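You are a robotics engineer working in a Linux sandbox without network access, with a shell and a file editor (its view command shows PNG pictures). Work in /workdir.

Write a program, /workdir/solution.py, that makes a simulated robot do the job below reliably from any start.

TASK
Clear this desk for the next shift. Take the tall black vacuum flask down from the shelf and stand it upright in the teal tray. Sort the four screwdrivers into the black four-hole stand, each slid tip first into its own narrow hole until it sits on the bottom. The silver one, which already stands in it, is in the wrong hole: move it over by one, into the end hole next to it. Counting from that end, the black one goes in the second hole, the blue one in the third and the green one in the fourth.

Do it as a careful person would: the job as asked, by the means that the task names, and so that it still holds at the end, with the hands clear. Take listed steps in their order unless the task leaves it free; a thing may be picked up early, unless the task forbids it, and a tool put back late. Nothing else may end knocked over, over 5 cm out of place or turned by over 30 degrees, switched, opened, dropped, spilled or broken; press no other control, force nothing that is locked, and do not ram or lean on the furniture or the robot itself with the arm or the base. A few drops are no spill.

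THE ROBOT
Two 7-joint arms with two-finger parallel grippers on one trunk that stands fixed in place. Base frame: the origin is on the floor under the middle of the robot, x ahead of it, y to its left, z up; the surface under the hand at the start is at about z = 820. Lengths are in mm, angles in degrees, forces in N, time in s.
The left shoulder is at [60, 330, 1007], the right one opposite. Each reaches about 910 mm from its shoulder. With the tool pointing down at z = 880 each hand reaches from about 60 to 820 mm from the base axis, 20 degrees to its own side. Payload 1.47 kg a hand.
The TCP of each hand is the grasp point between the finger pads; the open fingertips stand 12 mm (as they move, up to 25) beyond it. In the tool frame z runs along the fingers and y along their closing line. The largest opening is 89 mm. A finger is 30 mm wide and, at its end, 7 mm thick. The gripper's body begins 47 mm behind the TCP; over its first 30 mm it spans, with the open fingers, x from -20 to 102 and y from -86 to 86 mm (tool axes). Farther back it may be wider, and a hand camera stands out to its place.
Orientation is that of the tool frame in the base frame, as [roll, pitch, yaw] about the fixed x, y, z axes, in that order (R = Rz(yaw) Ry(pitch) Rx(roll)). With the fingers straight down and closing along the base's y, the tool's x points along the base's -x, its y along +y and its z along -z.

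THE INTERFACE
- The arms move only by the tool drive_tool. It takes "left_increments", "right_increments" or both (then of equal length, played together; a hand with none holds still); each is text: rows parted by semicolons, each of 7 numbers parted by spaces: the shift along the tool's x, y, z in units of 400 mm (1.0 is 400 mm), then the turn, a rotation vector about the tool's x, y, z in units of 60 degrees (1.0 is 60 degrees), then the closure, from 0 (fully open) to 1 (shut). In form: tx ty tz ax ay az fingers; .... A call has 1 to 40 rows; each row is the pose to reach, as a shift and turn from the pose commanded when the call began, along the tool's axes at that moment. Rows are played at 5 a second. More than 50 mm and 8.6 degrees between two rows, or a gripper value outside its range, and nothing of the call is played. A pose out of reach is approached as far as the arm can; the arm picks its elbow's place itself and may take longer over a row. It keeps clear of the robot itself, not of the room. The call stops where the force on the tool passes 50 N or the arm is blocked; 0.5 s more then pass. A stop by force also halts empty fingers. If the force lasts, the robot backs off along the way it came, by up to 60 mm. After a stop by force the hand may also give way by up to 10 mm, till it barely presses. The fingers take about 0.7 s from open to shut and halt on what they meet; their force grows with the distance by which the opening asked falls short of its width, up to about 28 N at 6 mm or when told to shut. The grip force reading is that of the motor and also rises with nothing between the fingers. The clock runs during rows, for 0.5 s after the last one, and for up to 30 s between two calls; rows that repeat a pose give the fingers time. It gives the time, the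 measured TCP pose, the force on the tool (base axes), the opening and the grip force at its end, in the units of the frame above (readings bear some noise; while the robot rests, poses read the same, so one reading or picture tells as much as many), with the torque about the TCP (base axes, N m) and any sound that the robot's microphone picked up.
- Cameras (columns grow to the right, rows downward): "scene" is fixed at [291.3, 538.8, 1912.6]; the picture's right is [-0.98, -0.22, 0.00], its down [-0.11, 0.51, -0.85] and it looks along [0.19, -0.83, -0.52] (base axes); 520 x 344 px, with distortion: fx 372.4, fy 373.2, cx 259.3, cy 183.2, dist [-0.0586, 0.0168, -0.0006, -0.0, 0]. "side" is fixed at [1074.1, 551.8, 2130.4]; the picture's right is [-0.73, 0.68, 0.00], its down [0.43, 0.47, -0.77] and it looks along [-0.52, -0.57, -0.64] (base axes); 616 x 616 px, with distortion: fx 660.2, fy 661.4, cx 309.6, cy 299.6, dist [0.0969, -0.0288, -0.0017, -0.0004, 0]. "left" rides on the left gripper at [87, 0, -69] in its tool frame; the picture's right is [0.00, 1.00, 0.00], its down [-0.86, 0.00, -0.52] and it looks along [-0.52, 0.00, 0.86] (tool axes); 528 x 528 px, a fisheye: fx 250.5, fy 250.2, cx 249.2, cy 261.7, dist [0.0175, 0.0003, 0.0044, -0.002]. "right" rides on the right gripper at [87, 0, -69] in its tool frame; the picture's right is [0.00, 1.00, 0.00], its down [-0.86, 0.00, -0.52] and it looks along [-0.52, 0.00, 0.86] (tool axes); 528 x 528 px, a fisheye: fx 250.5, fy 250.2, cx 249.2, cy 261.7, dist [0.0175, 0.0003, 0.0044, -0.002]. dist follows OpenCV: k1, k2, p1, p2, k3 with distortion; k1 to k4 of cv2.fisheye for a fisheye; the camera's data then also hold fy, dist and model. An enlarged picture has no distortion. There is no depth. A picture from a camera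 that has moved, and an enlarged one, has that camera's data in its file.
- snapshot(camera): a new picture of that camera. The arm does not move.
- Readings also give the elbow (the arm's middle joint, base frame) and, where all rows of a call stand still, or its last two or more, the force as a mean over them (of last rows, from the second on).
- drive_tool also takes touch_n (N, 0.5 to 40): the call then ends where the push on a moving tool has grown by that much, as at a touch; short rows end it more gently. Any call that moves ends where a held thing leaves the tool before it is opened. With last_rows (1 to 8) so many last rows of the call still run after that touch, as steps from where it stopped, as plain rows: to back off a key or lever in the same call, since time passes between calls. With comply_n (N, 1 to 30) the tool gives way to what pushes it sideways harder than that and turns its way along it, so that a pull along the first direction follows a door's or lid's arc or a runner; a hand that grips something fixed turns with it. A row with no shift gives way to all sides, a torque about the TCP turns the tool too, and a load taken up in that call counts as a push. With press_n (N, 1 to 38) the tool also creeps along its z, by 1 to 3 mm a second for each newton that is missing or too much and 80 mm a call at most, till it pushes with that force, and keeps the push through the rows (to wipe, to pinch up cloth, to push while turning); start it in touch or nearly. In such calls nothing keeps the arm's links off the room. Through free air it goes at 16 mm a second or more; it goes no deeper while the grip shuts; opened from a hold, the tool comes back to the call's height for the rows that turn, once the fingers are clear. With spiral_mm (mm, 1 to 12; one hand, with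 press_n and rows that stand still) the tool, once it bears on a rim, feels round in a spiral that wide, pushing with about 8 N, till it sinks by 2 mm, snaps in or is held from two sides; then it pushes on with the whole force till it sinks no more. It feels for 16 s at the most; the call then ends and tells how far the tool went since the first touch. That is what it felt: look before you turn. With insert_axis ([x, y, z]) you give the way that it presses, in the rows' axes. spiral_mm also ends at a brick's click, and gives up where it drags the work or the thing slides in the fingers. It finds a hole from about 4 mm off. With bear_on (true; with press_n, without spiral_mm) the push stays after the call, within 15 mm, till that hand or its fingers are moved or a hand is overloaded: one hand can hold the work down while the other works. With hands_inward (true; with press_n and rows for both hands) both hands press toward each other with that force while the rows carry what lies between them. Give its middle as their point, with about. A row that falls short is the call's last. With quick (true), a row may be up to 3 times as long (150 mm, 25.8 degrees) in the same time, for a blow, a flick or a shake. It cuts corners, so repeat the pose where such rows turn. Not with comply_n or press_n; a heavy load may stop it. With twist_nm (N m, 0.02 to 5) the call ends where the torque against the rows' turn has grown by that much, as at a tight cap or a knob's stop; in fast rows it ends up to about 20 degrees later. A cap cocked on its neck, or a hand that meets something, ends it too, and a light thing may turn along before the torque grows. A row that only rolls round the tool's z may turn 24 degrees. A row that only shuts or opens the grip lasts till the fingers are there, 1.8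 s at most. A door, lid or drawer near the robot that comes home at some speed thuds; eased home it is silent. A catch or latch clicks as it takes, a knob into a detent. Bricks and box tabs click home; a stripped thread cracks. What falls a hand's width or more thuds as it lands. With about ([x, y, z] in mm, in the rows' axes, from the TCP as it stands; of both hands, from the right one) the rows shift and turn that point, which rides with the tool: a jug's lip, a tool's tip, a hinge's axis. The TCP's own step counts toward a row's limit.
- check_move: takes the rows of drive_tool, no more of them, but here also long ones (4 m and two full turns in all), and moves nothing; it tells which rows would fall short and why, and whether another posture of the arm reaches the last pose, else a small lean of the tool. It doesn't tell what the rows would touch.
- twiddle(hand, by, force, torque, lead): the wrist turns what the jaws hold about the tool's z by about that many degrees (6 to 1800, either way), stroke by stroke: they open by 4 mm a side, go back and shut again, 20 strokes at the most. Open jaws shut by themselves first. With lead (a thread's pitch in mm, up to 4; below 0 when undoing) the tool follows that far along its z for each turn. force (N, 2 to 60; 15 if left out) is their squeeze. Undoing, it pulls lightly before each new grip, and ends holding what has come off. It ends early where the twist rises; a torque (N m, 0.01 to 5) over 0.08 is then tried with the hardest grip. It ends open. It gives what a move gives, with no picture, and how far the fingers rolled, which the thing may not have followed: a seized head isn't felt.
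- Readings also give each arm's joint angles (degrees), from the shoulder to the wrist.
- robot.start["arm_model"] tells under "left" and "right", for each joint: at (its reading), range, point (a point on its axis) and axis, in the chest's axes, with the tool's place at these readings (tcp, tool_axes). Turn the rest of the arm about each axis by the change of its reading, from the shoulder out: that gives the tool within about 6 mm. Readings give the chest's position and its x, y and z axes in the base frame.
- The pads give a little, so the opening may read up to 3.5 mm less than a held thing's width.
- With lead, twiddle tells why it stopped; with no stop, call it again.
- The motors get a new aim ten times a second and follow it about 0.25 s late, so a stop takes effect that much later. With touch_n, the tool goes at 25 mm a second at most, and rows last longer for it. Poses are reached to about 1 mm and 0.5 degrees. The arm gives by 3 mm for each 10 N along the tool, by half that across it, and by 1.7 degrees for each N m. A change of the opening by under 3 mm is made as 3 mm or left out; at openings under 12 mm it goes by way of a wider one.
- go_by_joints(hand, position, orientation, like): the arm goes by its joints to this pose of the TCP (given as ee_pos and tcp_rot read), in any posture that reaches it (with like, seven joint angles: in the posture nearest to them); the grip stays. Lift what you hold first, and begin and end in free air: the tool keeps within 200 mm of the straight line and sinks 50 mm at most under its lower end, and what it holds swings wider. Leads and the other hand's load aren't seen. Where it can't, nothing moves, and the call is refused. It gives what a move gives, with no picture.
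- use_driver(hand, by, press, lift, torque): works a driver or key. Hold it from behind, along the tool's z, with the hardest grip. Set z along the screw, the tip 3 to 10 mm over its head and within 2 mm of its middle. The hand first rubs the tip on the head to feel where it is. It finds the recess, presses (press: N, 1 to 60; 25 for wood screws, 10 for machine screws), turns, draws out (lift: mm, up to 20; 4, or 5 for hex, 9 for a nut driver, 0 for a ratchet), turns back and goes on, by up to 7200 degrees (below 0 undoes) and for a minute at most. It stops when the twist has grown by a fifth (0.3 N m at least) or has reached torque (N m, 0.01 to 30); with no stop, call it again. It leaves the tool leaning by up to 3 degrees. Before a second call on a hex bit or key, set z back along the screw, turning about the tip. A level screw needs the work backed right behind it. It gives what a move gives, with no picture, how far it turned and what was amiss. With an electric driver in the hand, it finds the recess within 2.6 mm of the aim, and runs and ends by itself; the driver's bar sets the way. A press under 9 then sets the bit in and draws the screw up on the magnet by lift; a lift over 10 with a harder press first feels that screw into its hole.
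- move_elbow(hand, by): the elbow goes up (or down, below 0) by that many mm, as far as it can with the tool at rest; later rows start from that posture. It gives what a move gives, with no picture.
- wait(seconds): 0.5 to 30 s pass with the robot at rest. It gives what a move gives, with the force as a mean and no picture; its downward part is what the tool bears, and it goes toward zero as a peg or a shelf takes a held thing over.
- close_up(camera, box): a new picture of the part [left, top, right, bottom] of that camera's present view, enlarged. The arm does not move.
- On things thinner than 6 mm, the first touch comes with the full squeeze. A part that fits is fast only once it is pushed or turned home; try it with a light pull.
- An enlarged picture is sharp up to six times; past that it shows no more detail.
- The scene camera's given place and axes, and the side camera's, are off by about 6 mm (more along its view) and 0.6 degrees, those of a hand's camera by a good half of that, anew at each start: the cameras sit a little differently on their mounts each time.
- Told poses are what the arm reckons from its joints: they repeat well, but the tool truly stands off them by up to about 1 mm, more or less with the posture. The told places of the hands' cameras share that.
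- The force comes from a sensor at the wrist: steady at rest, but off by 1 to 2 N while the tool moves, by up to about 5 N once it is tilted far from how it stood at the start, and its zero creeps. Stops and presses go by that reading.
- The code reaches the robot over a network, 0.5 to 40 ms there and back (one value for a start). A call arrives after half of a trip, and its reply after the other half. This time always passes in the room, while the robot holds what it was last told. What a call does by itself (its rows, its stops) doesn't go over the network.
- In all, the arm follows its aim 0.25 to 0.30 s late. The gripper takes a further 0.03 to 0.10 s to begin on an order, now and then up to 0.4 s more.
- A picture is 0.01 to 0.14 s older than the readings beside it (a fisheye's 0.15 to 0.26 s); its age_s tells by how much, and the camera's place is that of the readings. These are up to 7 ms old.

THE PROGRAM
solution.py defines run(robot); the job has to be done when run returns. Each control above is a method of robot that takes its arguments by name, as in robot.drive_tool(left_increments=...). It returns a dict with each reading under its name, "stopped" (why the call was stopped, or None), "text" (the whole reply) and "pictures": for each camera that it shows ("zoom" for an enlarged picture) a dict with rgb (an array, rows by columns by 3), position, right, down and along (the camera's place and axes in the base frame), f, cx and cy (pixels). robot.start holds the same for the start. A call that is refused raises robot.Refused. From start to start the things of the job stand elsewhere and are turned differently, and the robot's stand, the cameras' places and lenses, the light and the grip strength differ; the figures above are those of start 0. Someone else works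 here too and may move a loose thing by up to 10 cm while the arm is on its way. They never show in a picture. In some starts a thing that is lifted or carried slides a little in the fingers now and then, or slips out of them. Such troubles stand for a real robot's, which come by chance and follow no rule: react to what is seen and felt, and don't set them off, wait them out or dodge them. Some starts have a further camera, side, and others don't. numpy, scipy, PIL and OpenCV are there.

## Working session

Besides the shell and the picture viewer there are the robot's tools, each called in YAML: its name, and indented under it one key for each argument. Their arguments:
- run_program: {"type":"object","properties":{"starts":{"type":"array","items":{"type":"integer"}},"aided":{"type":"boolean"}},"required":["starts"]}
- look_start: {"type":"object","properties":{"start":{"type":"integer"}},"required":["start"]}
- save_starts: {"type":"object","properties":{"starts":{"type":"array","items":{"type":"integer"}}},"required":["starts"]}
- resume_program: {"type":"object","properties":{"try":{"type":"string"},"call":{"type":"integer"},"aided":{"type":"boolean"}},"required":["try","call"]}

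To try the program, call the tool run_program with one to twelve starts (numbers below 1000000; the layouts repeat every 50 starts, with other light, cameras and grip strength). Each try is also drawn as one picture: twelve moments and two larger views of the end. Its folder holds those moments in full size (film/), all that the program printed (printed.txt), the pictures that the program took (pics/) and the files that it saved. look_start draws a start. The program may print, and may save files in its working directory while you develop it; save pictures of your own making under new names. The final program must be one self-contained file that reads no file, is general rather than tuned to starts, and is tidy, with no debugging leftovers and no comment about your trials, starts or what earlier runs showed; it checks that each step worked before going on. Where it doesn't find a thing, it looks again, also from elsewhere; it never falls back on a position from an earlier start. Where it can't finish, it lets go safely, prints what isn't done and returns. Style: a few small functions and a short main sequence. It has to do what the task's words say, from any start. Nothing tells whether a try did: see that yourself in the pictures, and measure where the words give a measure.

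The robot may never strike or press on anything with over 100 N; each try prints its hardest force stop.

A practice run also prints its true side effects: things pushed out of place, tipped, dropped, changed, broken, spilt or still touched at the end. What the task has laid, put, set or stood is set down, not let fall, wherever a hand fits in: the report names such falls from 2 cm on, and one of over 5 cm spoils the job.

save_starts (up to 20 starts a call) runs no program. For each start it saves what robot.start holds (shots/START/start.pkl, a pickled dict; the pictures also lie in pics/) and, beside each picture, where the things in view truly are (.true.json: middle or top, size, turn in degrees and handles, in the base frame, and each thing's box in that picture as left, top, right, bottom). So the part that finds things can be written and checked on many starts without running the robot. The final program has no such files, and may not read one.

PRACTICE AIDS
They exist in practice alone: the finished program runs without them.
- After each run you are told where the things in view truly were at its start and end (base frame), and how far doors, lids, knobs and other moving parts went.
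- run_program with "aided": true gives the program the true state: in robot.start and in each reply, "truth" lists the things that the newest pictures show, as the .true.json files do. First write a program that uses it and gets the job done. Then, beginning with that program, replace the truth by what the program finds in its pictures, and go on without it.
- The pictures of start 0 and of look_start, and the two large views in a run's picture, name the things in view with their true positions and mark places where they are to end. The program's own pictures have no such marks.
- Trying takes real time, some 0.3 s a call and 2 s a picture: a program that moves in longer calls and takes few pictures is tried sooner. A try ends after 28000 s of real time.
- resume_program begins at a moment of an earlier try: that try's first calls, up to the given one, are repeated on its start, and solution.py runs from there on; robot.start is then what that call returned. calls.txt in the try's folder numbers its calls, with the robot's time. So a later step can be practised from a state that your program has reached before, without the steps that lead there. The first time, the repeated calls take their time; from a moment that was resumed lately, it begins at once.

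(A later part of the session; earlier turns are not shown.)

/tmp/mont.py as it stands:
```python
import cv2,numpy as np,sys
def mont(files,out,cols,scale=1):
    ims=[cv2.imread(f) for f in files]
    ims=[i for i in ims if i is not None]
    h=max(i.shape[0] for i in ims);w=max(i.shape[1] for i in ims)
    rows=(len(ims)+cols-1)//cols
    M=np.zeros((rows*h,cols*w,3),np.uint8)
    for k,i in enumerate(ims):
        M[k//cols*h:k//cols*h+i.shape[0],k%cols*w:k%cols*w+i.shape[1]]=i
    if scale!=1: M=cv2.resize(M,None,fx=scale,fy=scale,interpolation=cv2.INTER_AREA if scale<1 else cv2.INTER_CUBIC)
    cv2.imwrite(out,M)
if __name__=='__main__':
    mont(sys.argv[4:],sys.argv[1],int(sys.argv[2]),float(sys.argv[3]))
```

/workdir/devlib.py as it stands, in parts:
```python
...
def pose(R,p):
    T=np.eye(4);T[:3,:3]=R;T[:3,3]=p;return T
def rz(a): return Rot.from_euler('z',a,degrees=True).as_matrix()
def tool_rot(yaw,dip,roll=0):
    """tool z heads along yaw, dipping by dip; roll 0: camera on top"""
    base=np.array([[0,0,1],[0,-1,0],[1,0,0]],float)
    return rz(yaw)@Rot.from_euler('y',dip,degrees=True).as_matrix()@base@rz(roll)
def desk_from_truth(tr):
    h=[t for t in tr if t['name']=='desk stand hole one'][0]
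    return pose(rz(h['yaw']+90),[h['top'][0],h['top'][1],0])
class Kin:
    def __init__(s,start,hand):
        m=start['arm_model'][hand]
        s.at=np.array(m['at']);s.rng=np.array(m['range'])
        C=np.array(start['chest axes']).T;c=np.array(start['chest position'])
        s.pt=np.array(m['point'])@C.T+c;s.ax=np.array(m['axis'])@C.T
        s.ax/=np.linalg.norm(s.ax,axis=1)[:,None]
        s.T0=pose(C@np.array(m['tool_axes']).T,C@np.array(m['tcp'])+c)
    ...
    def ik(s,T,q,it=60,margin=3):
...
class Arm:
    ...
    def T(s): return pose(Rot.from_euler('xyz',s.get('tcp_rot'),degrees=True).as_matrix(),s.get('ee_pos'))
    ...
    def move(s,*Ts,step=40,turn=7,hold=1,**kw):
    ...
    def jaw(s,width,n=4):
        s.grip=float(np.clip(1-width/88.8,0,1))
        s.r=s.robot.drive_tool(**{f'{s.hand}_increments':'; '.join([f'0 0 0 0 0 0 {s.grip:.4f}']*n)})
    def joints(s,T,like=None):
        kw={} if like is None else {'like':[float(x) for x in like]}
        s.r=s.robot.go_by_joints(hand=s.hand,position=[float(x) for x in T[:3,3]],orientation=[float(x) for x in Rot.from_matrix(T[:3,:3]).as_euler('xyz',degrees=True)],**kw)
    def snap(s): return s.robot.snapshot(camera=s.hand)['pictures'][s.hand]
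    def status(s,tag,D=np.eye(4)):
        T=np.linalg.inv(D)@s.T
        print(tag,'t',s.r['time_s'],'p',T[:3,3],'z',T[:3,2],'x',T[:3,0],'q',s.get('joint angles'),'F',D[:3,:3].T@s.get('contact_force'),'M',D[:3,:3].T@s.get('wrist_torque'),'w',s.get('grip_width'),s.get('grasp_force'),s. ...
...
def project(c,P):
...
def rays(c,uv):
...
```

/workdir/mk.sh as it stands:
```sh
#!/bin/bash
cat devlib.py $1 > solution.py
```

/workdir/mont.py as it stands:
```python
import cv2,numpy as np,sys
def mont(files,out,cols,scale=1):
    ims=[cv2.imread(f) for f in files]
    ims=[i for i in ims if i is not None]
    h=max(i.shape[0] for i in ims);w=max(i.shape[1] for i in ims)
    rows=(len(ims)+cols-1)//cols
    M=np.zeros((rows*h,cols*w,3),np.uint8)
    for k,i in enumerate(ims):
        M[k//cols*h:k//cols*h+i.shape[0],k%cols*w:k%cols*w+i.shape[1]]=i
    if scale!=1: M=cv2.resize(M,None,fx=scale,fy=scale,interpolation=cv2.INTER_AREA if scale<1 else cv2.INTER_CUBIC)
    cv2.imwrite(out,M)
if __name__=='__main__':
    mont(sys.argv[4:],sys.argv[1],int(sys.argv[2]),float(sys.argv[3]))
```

View /workdir/v/a.png

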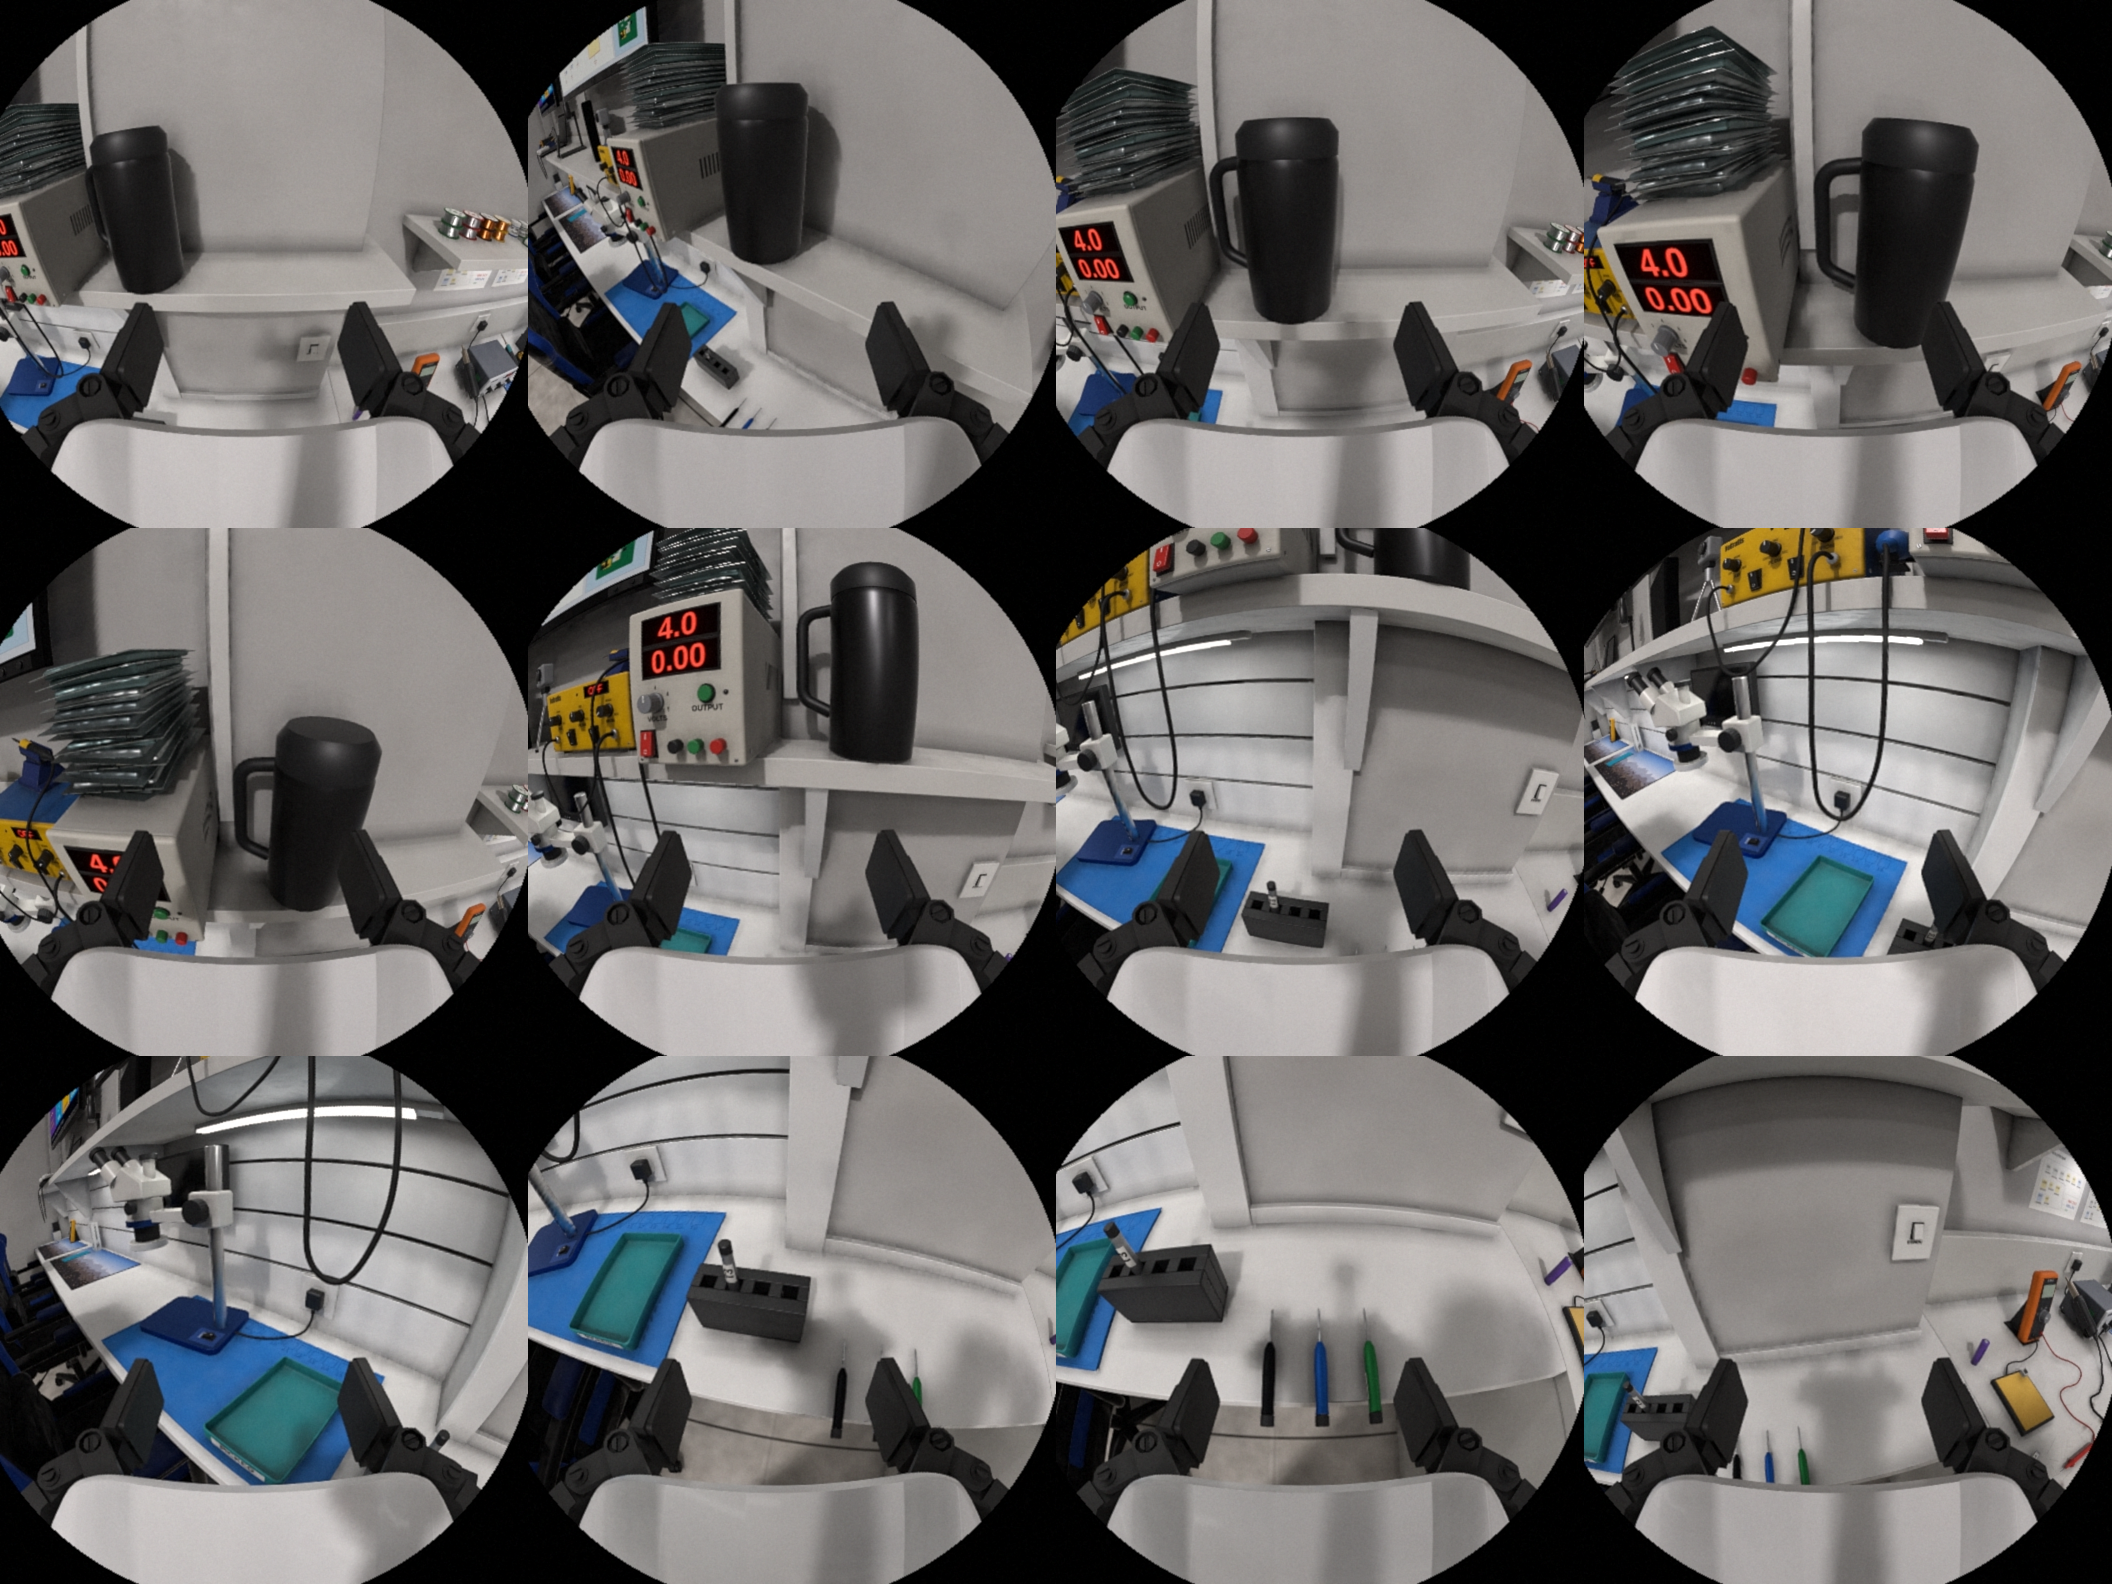

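```bash
cd /workdir; cat > meas.py <<'E'
from devlib import *
def ortho(c,D,o,u,v,ur,vr,res=1.,grid=50):
    U,V=np.meshgrid(np.arange(ur[0],ur[1],res*np.sign(ur[1]-ur[0])),np.arange(vr[0],vr[1],res*np.sign(vr[1]-vr[0])))
    P=np.array(o)+U[...,None]*np.array(u)+V[...,None]*np.array(v)
    uv=project(c,P.reshape(-1,3)@D[:3,:3].T+D[:3,3]).reshape(*U.shape,2).astype(np.float32)
    im=cv2.remap(np.ascontiguousarray(c['rgb'][...,::-1]),uv[...,0],uv[...,1],cv2.INTER_CUBIC)
    im=(255*(im/255.)**0.7).astype(np.uint8)
    if grid:
      for g in range(-2000,2001,grid):
        x=int((g-ur[0])/res*np.sign(ur[1]-ur[0]))
        if 0<=x<im.shape[1]: im[::3,x]=(0,255,255);cv2.putText(im,str(g),(x+1,10),0,.35,(0,0,255))
        y=int((g-vr[0])/res*np.sign(vr[1]-vr[0]))
        if 0<=y<im.shape[0]: im[y,::3]=(0,255,255);cv2.putText(im,str(g),(1,y-1),0,.35,(0,0,255))
    return im
def tri(D,obs):
    A=np.zeros((3,3));b=np.zeros(3)
    for c,uv in obs:
        d=rays(c,uv)[0];M=np.eye(3)-np.outer(d,d);A+=M;b+=M@c['position']
    p=np.linalg.solve(A,b);return D[:3,:3].T@(p-D[:3,3])
E
cat > /tmp/t.py <<'E'
import sys;sys.path.insert(0,'/workdir')
from meas import *
D,P=pickle.load(open('/workdir/runs/004_start0/pics.pkl','rb'))
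top=lambda c,z,ur,vr,res=1:ortho(c,D,[0,0,z],[0,1,0],[1,0,0],ur,vr,res)
fr=lambda c,x,ur,vr,res=1:ortho(c,D,[x,0,0],[0,1,0],[0,0,1],ur,vr,res)
a=np.hstack([top(P[0],1310,(150,-650),(300,-100)),top(P[3],1310,(150,-650),(300,-100))])
b=np.hstack([top(P[11],820,(100,-700),(300,-200)),top(P[9],820,(400,-400),(300,-200))])
c=np.hstack([fr(P[5],-10,(300,-500),(1650,1150)),fr(P[7],15,(500,-300),(1400,900))])
cv2.imwrite('/workdir/v/a.png',np.vstack([a,b,c]))
E
python3 /tmp/t.py
```

```text
(no output)
```

View /workdir/v/a.png

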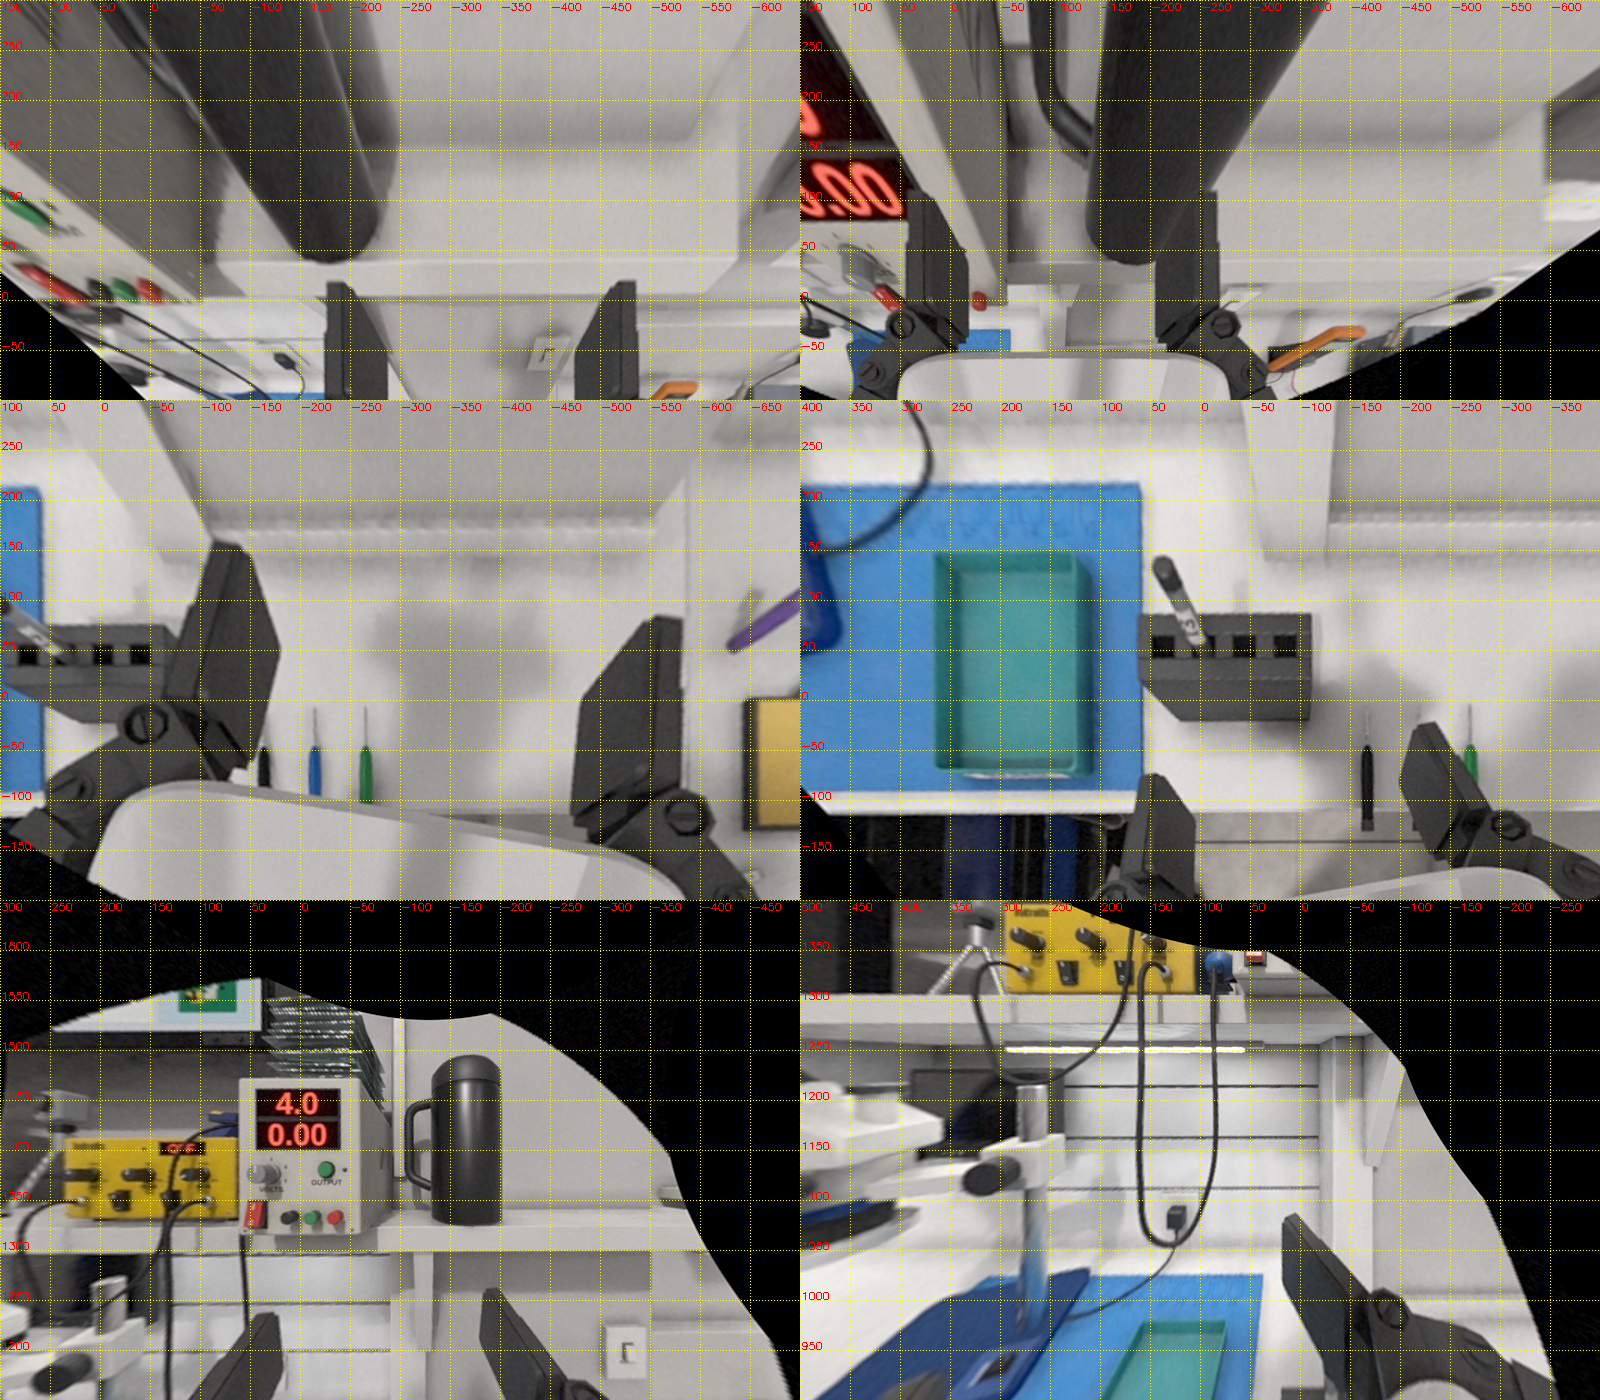

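```bash
cd /workdir; cat >> devlib.py <<'E'
def zoom(robot,name,c,pts,pad=5):
    uv=project(c,pts);h,w=c['rgb'].shape[:2]
    lo=np.maximum(uv.min(0)-pad,0);hi=np.minimum(uv.max(0)+pad,[w,h])
    return robot.close_up(camera=name,box=[int(lo[0]),int(lo[1]),int(hi[0]),int(hi[1])])['pictures']['zoom']
def boxpts(D,lo,hi):
    import itertools
    return np.array(list(itertools.product(*zip(lo,hi))),float)@D[:3,:3].T+D[:3,3]
E
cat > e1.py <<'E'
def run(robot):
    D=desk_from_truth(robot.start['truth']);a=Arm(robot,'right');pics=[]
    T=D@pose(tool_rot(0,0),[-150,-200,1430]);q=a.kin.ik(T,[0,-32,2,105,107,-49,-113])
    a.joints(T,q)
    for p,R,boxes in [([-110,-100,1330],tool_rot(-14,-20),[([77,-240,1305],[77,-80,1530]),([90,-150,1420],[90,-80,1490]),([90,-150,1330],[90,-80,1400])]),
        ([-60,-110,1520],tool_rot(0,20),[([30,-240,1400],[130,-80,1530])]),
        ([-130,-100,1150],tool_rot(10,0),[([0,50,1000],[30,200,1300])]),
        ([-130,100,1050],tool_rot(10,0),[([0,50,1000],[30,200,1200])]),
        ([-100,-45,950],tool_rot(0,10),[([-25,-115,820],[25,25,960])]),
        ([-50,-45,1000],tool_rot(0,50),[([-25,-115,880],[25,25,900])]),
        ([-110,-215,930],tool_rot(0,55),[([-140,-280,820],[0,-150,830])]),
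        ]:
        a.move(D@pose(R,p));a.status('m',D);c=a.snap();pics.append(c)
        for lo,hi in boxes: pics.append(zoom(robot,'right',c,boxpts(D,lo,hi)))
    for w in (60,40,20,12,0):
        a.jaw(w);a.status('jaw',D);pics.append(a.snap())
    print([t for t in robot.snapshot(camera='side')['truth'] if 'stand' in t['name'] or 'cord' in t['name']])
    pickle.dump((D,pics),open('pics.pkl','wb'))
E
./mk.sh e1.py
```

```text
(no output)
```

run_program:
  starts: [0]
  aided: true

```text
start 0: the program ran to its end; ended at 26 s after 35 calls; force stops 0; side effects: none; picture: runs/005_start0/film.png
truly, at the start (base frame, mm): vacuum flask middle [585.0, -622.0, 1416.0], turned 31.0 degrees; job tray middle [771.0, -346.0, 836.0], turned -135.0 degrees; screwdriver middle [622.0, -471.0, 890.0], turned -135.0 degrees; desk stand hole one top [640.0, -449.0, 828.0], turned -135.0 degrees; screwdriver middle [473.0, -515.0, 826.0], turned -135.0 degrees; desk stand hole two top [619.0, -470.0, 828.0], turned -135.0 degrees; screwdriver middle [437.0, -550.0, 826.0], turned -135.0 degrees; desk stand hole three top [598.0, -491.0, 828.0], turned -135.0 degrees; screwdriver middle [402.0, -586.0, 826.0], turned -135.0 degrees; desk stand hole four top [576.0, -513.0, 828.0], turned -135.0 degrees; light bar wall switch middle [398.0, -879.0, 1067.0], turned to 12.0 degrees (shut -12.0, open 12.0); solder reel middle [226.0, -1117.0, 1353.0], turned -135.0 degrees; ceramic fuse middle [64.0, -771.0, 824.0], turned -115.0 degrees; solder reel middle [226.0, -1117.0, 1379.0], turned -95.0 degrees; lithium cell middle [230.0, -930.0, 852.0], turned -135.0 degrees; contact plate middle [106.0, -884.0, 832.0], turned -135.0 degrees
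truly, at the end (base frame, mm): vacuum flask middle [585.0, -622.0, 1416.0], turned 31.0 degrees; job tray middle [771.0, -346.0, 836.0], turned -135.0 degrees; screwdriver middle [622.0, -471.0, 890.0], turned -135.0 degrees; desk stand hole one top [640.0, -449.0, 828.0], turned -135.0 degrees; screwdriver middle [473.0, -515.0, 826.0], turned -135.0 degrees; desk stand hole two top [619.0, -470.0, 828.0], turned -135.0 degrees; screwdriver middle [437.0, -550.0, 826.0], turned -135.0 degrees; desk stand hole three top [598.0, -491.0, 828.0], turned -135.0 degrees; screwdriver middle [402.0, -586.0, 826.0], turned -135.0 degrees; desk stand hole four top [576.0, -513.0, 828.0], turned -135.0 degrees; screwdriver stand middle [608.0, -481.0, 857.0], turned -135.0 degrees; light bar wall switch middle [398.0, -879.0, 1067.0], turned to 12.0 degrees (shut -12.0, open 12.0); ceramic fuse middle [64.0, -771.0, 824.0], turned -115.0 degrees
truly, parts that move: light bar wall switch turns from -12 (shut) to 12 (open) degrees: 12 at the start, 12 to 12 on the way, 12 at the end; shelf power supply output button slides from 0 (shut) to 3 (open) mm: -0 at the start, -0 to -0 on the way, -0 at the end; shelf power supply voltage dial turns from 0 (shut) to 240 (open) degrees: 120 at the start, 120 to 120 on the way, 120 at the end; shelf power supply power switch turns from -12 (shut) to 12 (open) degrees: 12 at the start, 12 to 12 on the way, 12 at the end; wide rework station iron switch turns from -12 (shut) to 12 (open) degrees: -12 at the start, -12 to -12 on the way, -12 at the end
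.5 -133. ] F [-0.07 -0.21 -0.4 ] M [ 0.01 -0.08  0.04] w 88.8 0.1 None
m t 11.0 p [-129.4 -101.4 1149.9] z [0.98 0.18 0.  ] x [-0.  0.  1.] q [-14.9 -18.   30.1 157.5  59.2 -60.2 -26.7] F [-0.07  0.07 -0.4 ] M [ 0.02 -0.08  0.  ] w 88.8 0.0 None
m t 13.0 p [-129.68   99.42 1049.3 ] z [0.98 0.17 0.  ] x [-0.  0.  1.] q [  5.2  33.4  28.1 117.6  60.5 -88.2 -35.5] F [-0.21 -0.21 -0.2 ] M [ 0.01 -0.06  0.05] w 88.8 0.2 None
m t 14.7 p [-99.98 -45.68 950.5 ] z [ 0.98 -0.   -0.18] x [0.18 0.   0.98] q [ -1.4  30.2  21.7 139.8  63.8 -84.2 -15.6] F [ 0.14  0.14 -0.5 ] M [ 0.   -0.08 -0.01] w 88.8 0.0 None
m t 16.7 p [ -49.85  -43.91 1000.1 ] z [ 0.64  0.01 -0.77] x [ 0.77 -0.    0.64] q [-19.5  15.2  29.  103.2 126.4 -49.  -96.4] F [0.28 0.28 0.1 ] M [-0.02  0.01 -0.04] w 88.8 0.1 None
m t 18.5 p [-110.17 -215.53  930.2 ] z [ 0.58 -0.   -0.82] x [0.82 0.   0.58] q [ -29.7   -9.2   17.3  137.5  142.   -26.  -116.3] F [ 0.07  0.21 -0.2 ] M [-0.03 -0.01 -0.03] w 88.8 0.1 None
jaw t 20.0 p [-110.24 -215.6   930.1 ] z [ 0.58 -0.   -0.82] x [0.82 0.   0.58] q [ -29.7   -9.2   17.3  137.5  142.   -26.  -116.3] F [ 0.07 -0.07  0.  ] M [ 0.   -0.01  0.  ] w 60.1 0.0 None
jaw t 21.6 p [-110.24 -215.6   930.1 ] z [ 0.58 -0.   -0.82] x [0.82 0.   0.58] q [ -29.7   -9.2   17.3  137.5  142.   -26.  -116.3] F [-0.14  0.14 -0.2 ] M [-0.03 -0.06 -0.02] w 39.9 0.1 None
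jaw t 23.1 p [-110.24 -215.6   930.2 ] z [ 0.58 -0.   -0.82] x [0.82 0.   0.58] q [ -29.7   -9.2   17.3  137.4  142.   -26.  -116.3] F [ 0.   0.  -0.1] M [-0.01 -0.03 -0.01] w 20.1 0.1 None
jaw t 24.7 p [-110.24 -215.6   930.1 ] z [ 0.58 -0.   -0.82] x [0.82 0.   0.58] q [ -29.7   -9.2   17.3  137.5  142.   -26.  -116.3] F [-0.35  0.21  0.  ] M [-0.04 -0.06 -0.03] w 11.9 0.1 None
jaw t 26.2 p [-110.24 -215.6   930.2 ] z [ 0.58 -0.   -0.82] x [0.82 0.   0.58] q [ -29.7   -9.2   17.3  137.4  142.   -26.  -116.3] F [-0.    0.14 -0.2 ] M [-0.02 -0.04 -0.02] w 0.0 22.5 None
[{'name': 'desk stand hole one', 'top': [640.0, -449.0, 828.0], 'size': [17.0, 17.0], 'yaw': -135.0}, {'name': 'desk stand hole two', 'top': [619.0, -470.0, 828.0], 'size': [17.0, 17.0], 'yaw': -135.0}, {'name': 'desk stand hole three', 'top': [598.0, -491.0, 828.0], 'size': [17.0, 17.0], 'yaw': -135.0}, {'name': 'desk stand hole four', 'top': [576.0, -513.0, 828.0], 'size': [17.0, 17.0], 'yaw': -135.0}, {'name': 'screwdriver stand', 'centre': [608.0, -481.0, 857.0], 'size': [130.0, 50.0, 75.0], 'yaw': -135.0, 'tilt': 0, 'foot_top_z': [820.0, 895.0]}]
```

```bash
cd /workdir; cat > /tmp/t.py <<'E'
import sys;sys.path.insert(0,'/workdir')
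from meas import *
D,P=pickle.load(open('/workdir/runs/005_start0/pics.pkl','rb'))
for i,c in enumerate(P): print(i,c['rgb'].shape,round(c['f']),'model' in c)
def g(c):
    im=(255*(c['rgb'][...,::-1]/255.)**0.6).astype(np.uint8);o=np.zeros((528,528,3),np.uint8);o[:im.shape[0],:im.shape[1]]=im[:528,:528];return o
idx=[1,2,3,5,11,13,15,14,16,18,19,20]
cv2.imwrite('/workdir/v/a.png',np.vstack([np.hstack([g(P[i]) for i in idx[k:k+4]]) for k in (0,4,8)]))
E
python3 /tmp/t.py
```

```text
0 (528, 528, 3) 250 True
1 (528, 528, 3) 541 False
2 (528, 528, 3) 1565 False
3 (528, 528, 3) 1809 False
4 (528, 528, 3) 250 True
5 (528, 528, 3) 441 False
6 (528, 528, 3) 250 True
7 (528, 528, 3) 207 False
8 (528, 528, 3) 250 True
9 (528, 528, 3) 394 False
10 (528, 528, 3) 250 True
11 (528, 528, 3) 532 False
12 (528, 528, 3) 250 True
13 (528, 528, 3) 730 False
14 (528, 528, 3) 250 True
15 (528, 528, 3) 726 False
16 (528, 528, 3) 250 True
17 (528, 528, 3) 250 True
18 (528, 528, 3) 250 True
19 (528, 528, 3) 250 True
20 (528, 528, 3) 250 True
```

View /workdir/v/a.png

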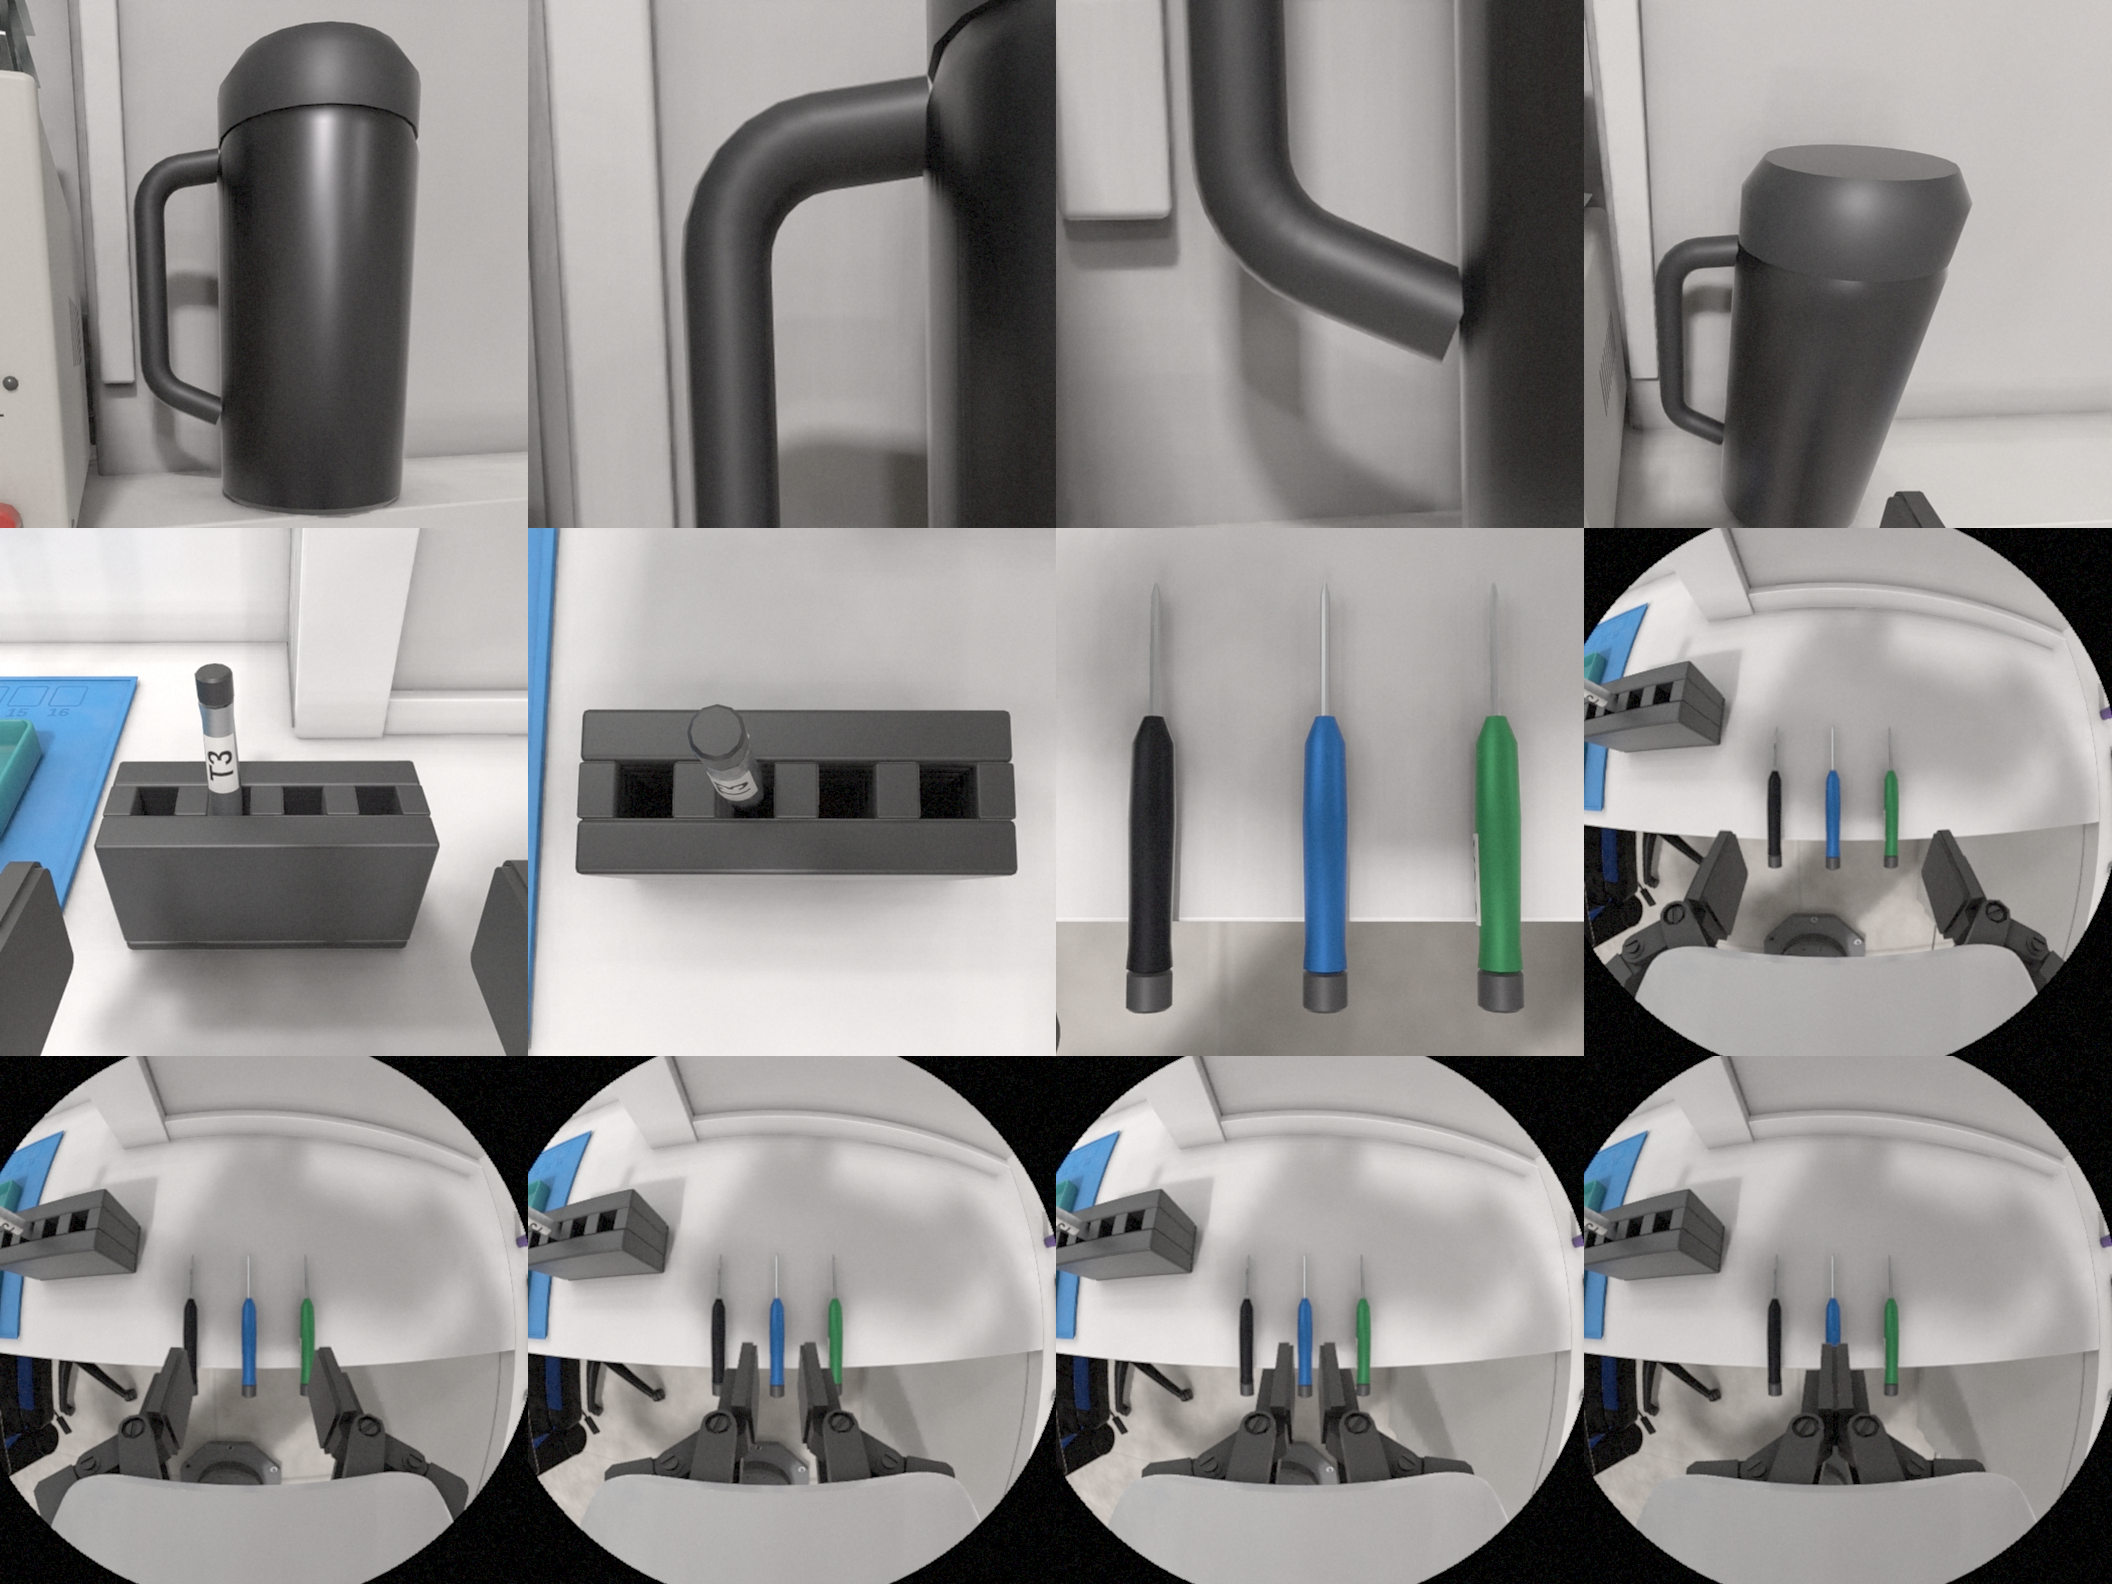

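```bash
cd /workdir; cat > /tmp/t.py <<'E'
import sys;sys.path.insert(0,'/workdir')
from meas import *
D,P=pickle.load(open('/workdir/runs/005_start0/pics.pkl','rb'))
h=np.array([np.cos(np.radians(76)),np.sin(np.radians(76)),0])
o=np.array([83,-161,0])-23*h
a=ortho(P[1],D,o,h,[0,0,1],(120,-70),(1540,1290),.25,10)
b=ortho(P[15],D,[0,0,826],[0,1,0],[1,0,0],(-150,-280),(5,-145),.15,10)
cv2.imwrite('/workdir/v/a.png',np.hstack([a,b[:1000]]))
# cord bottom
for i in (7,9):
    cv2.imwrite(f'/workdir/v/c{i}.png',P[i]['rgb'][...,::-1])
E
python3 /tmp/t.py; python3 mont.py v/b.png 2 1 v/c7.png v/c9.png
```

```text
(no output)
```

View /workdir/v/a.png

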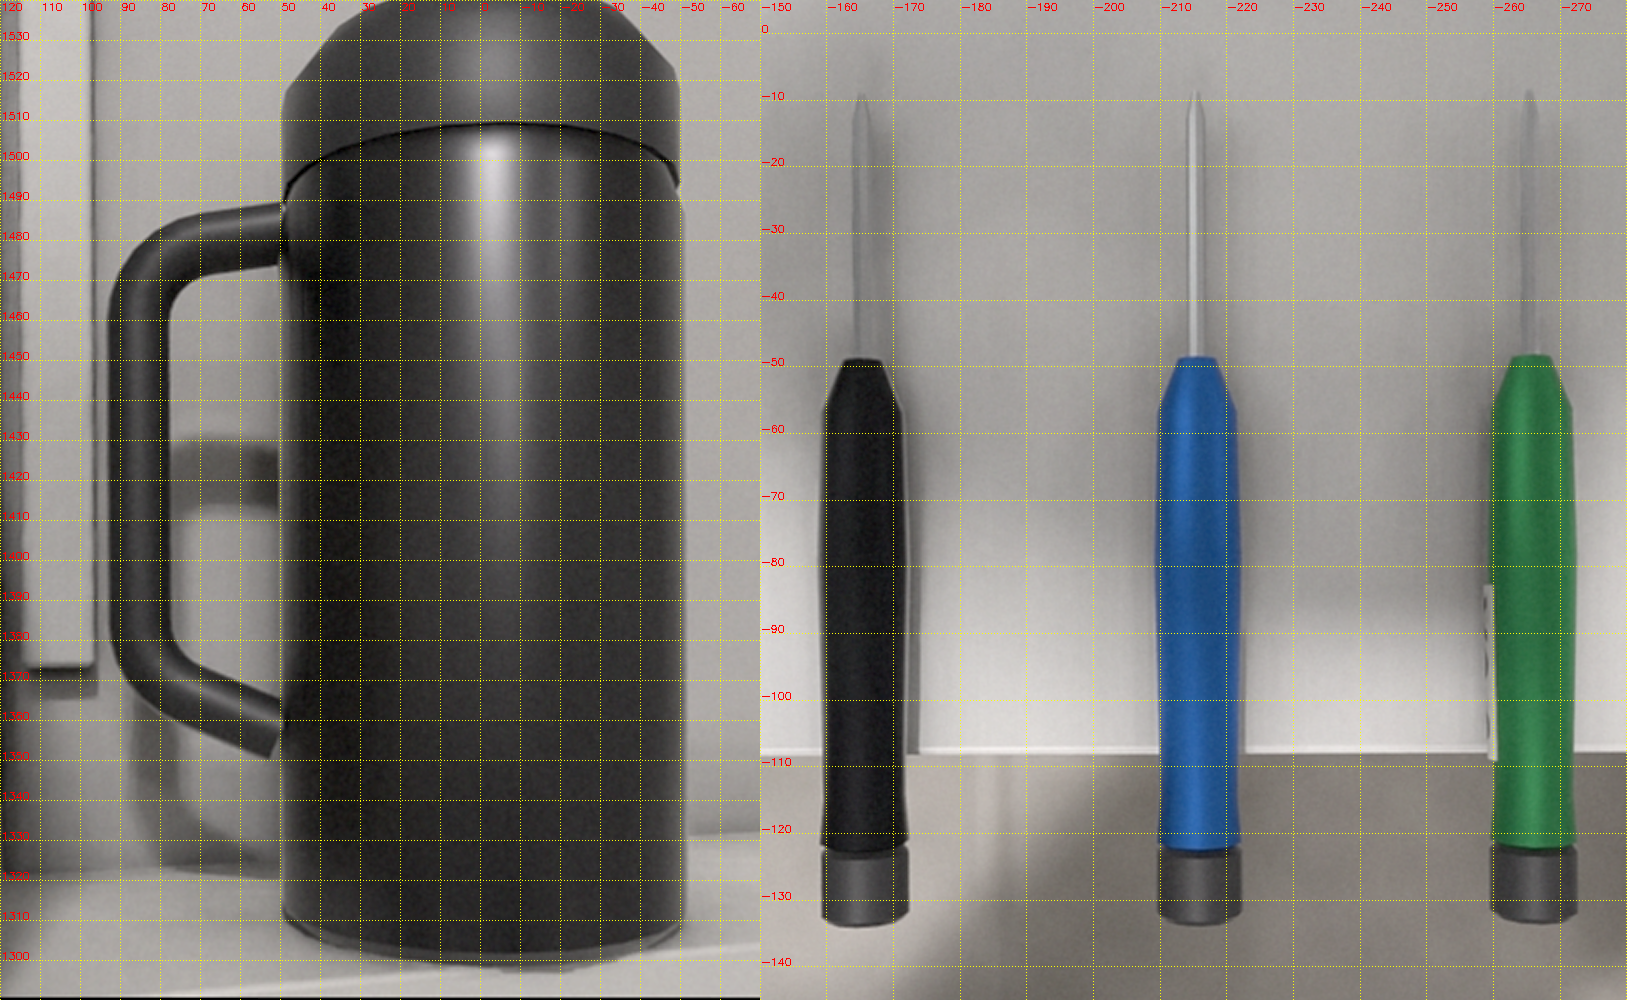

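View /workdir/v/b.png

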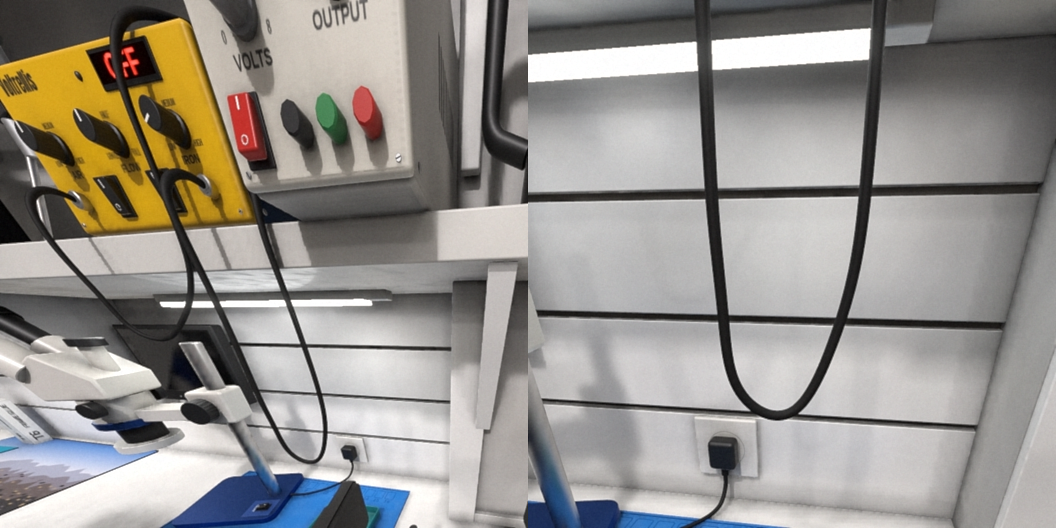

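```bash
cd /workdir; cat > /tmp/t.py <<'E'
import sys;sys.path.insert(0,'/workdir')
from meas import *
D,P=pickle.load(open('/workdir/runs/005_start0/pics.pkl','rb'))
print(tri(D,[(P[7],(315,462)),(P[9],(250,414))]))
E
python3 /tmp/t.py
cat >> devlib.py <<'E'
def flask_truth(r,D):
    f=[t for t in r['truth'] if t['name']=='vacuum flask']
    if not f: return None
    f=f[0];c=D[:3,:3].T@(np.array(f['centre'])-D[:3,3]);y=f['yaw']-np.degrees(np.arctan2(D[1,0],D[0,0]));y=(y+180)%360-180
    h=rz(y)[:,0]
    return c-23*h,y,f['tilt'],f['foot_top_z']
E
cat > e1.py <<'E'
def run(robot):
    D=desk_from_truth(robot.start['truth']);a=Arm(robot,'right');pics=[]
    T=D@pose(tool_rot(0,0),[-100,-200,1430]);q=a.kin.ik(T,[0,-32,2,105,107,-49,-113])
    a.joints(T,q);a.snap()
    def st(tag):
        a.status(tag,D);print('    flask',flask_truth(a.r,D))
    c,y,_,_=flask_truth(robot.start,D);c[2]=1410
    R=tool_rot(0,0)
    a.move(D@pose(R,c-R[:,2]*60));st('pre')
    a.move(D@pose(R,c-R[:,2]*33),step=4);st('touch');a.snap()
    a.jaw(0);st('shut');a.snap()
    a.r=robot.wait(seconds=3);st('wait')
    R=tool_rot(0,0)
    c2=c+[0,-60,0]
    a.move(D@pose(R,c2-R[:,2]*33),step=8);st('shift');a.snap()
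    Rs=[tool_rot(k,0) for k in range(5,31,5)]
    a.move(*[D@pose(R,c2-R[:,2]*33) for R in Rs],step=8);st('turn');a.snap()
    R=Rs[-1]
    a.move(D@pose(R,c2-R[:,2]*33+[0,0,10]),step=3);st('lift');a.snap()
    a.r=robot.wait(seconds=3);st('wait')
    a.r=robot.wait(seconds=10);st('wait');a.snap()
    a.move(D@pose(R,c2-R[:,2]*33),step=3);st('down')
    a.jaw(89);st('open')
    a.move(D@pose(R,c2-R[:,2]*100));st('back');a.snap()
E
./mk.sh e1.py
```

```text
[  23.16  128.9  1049.56]
```

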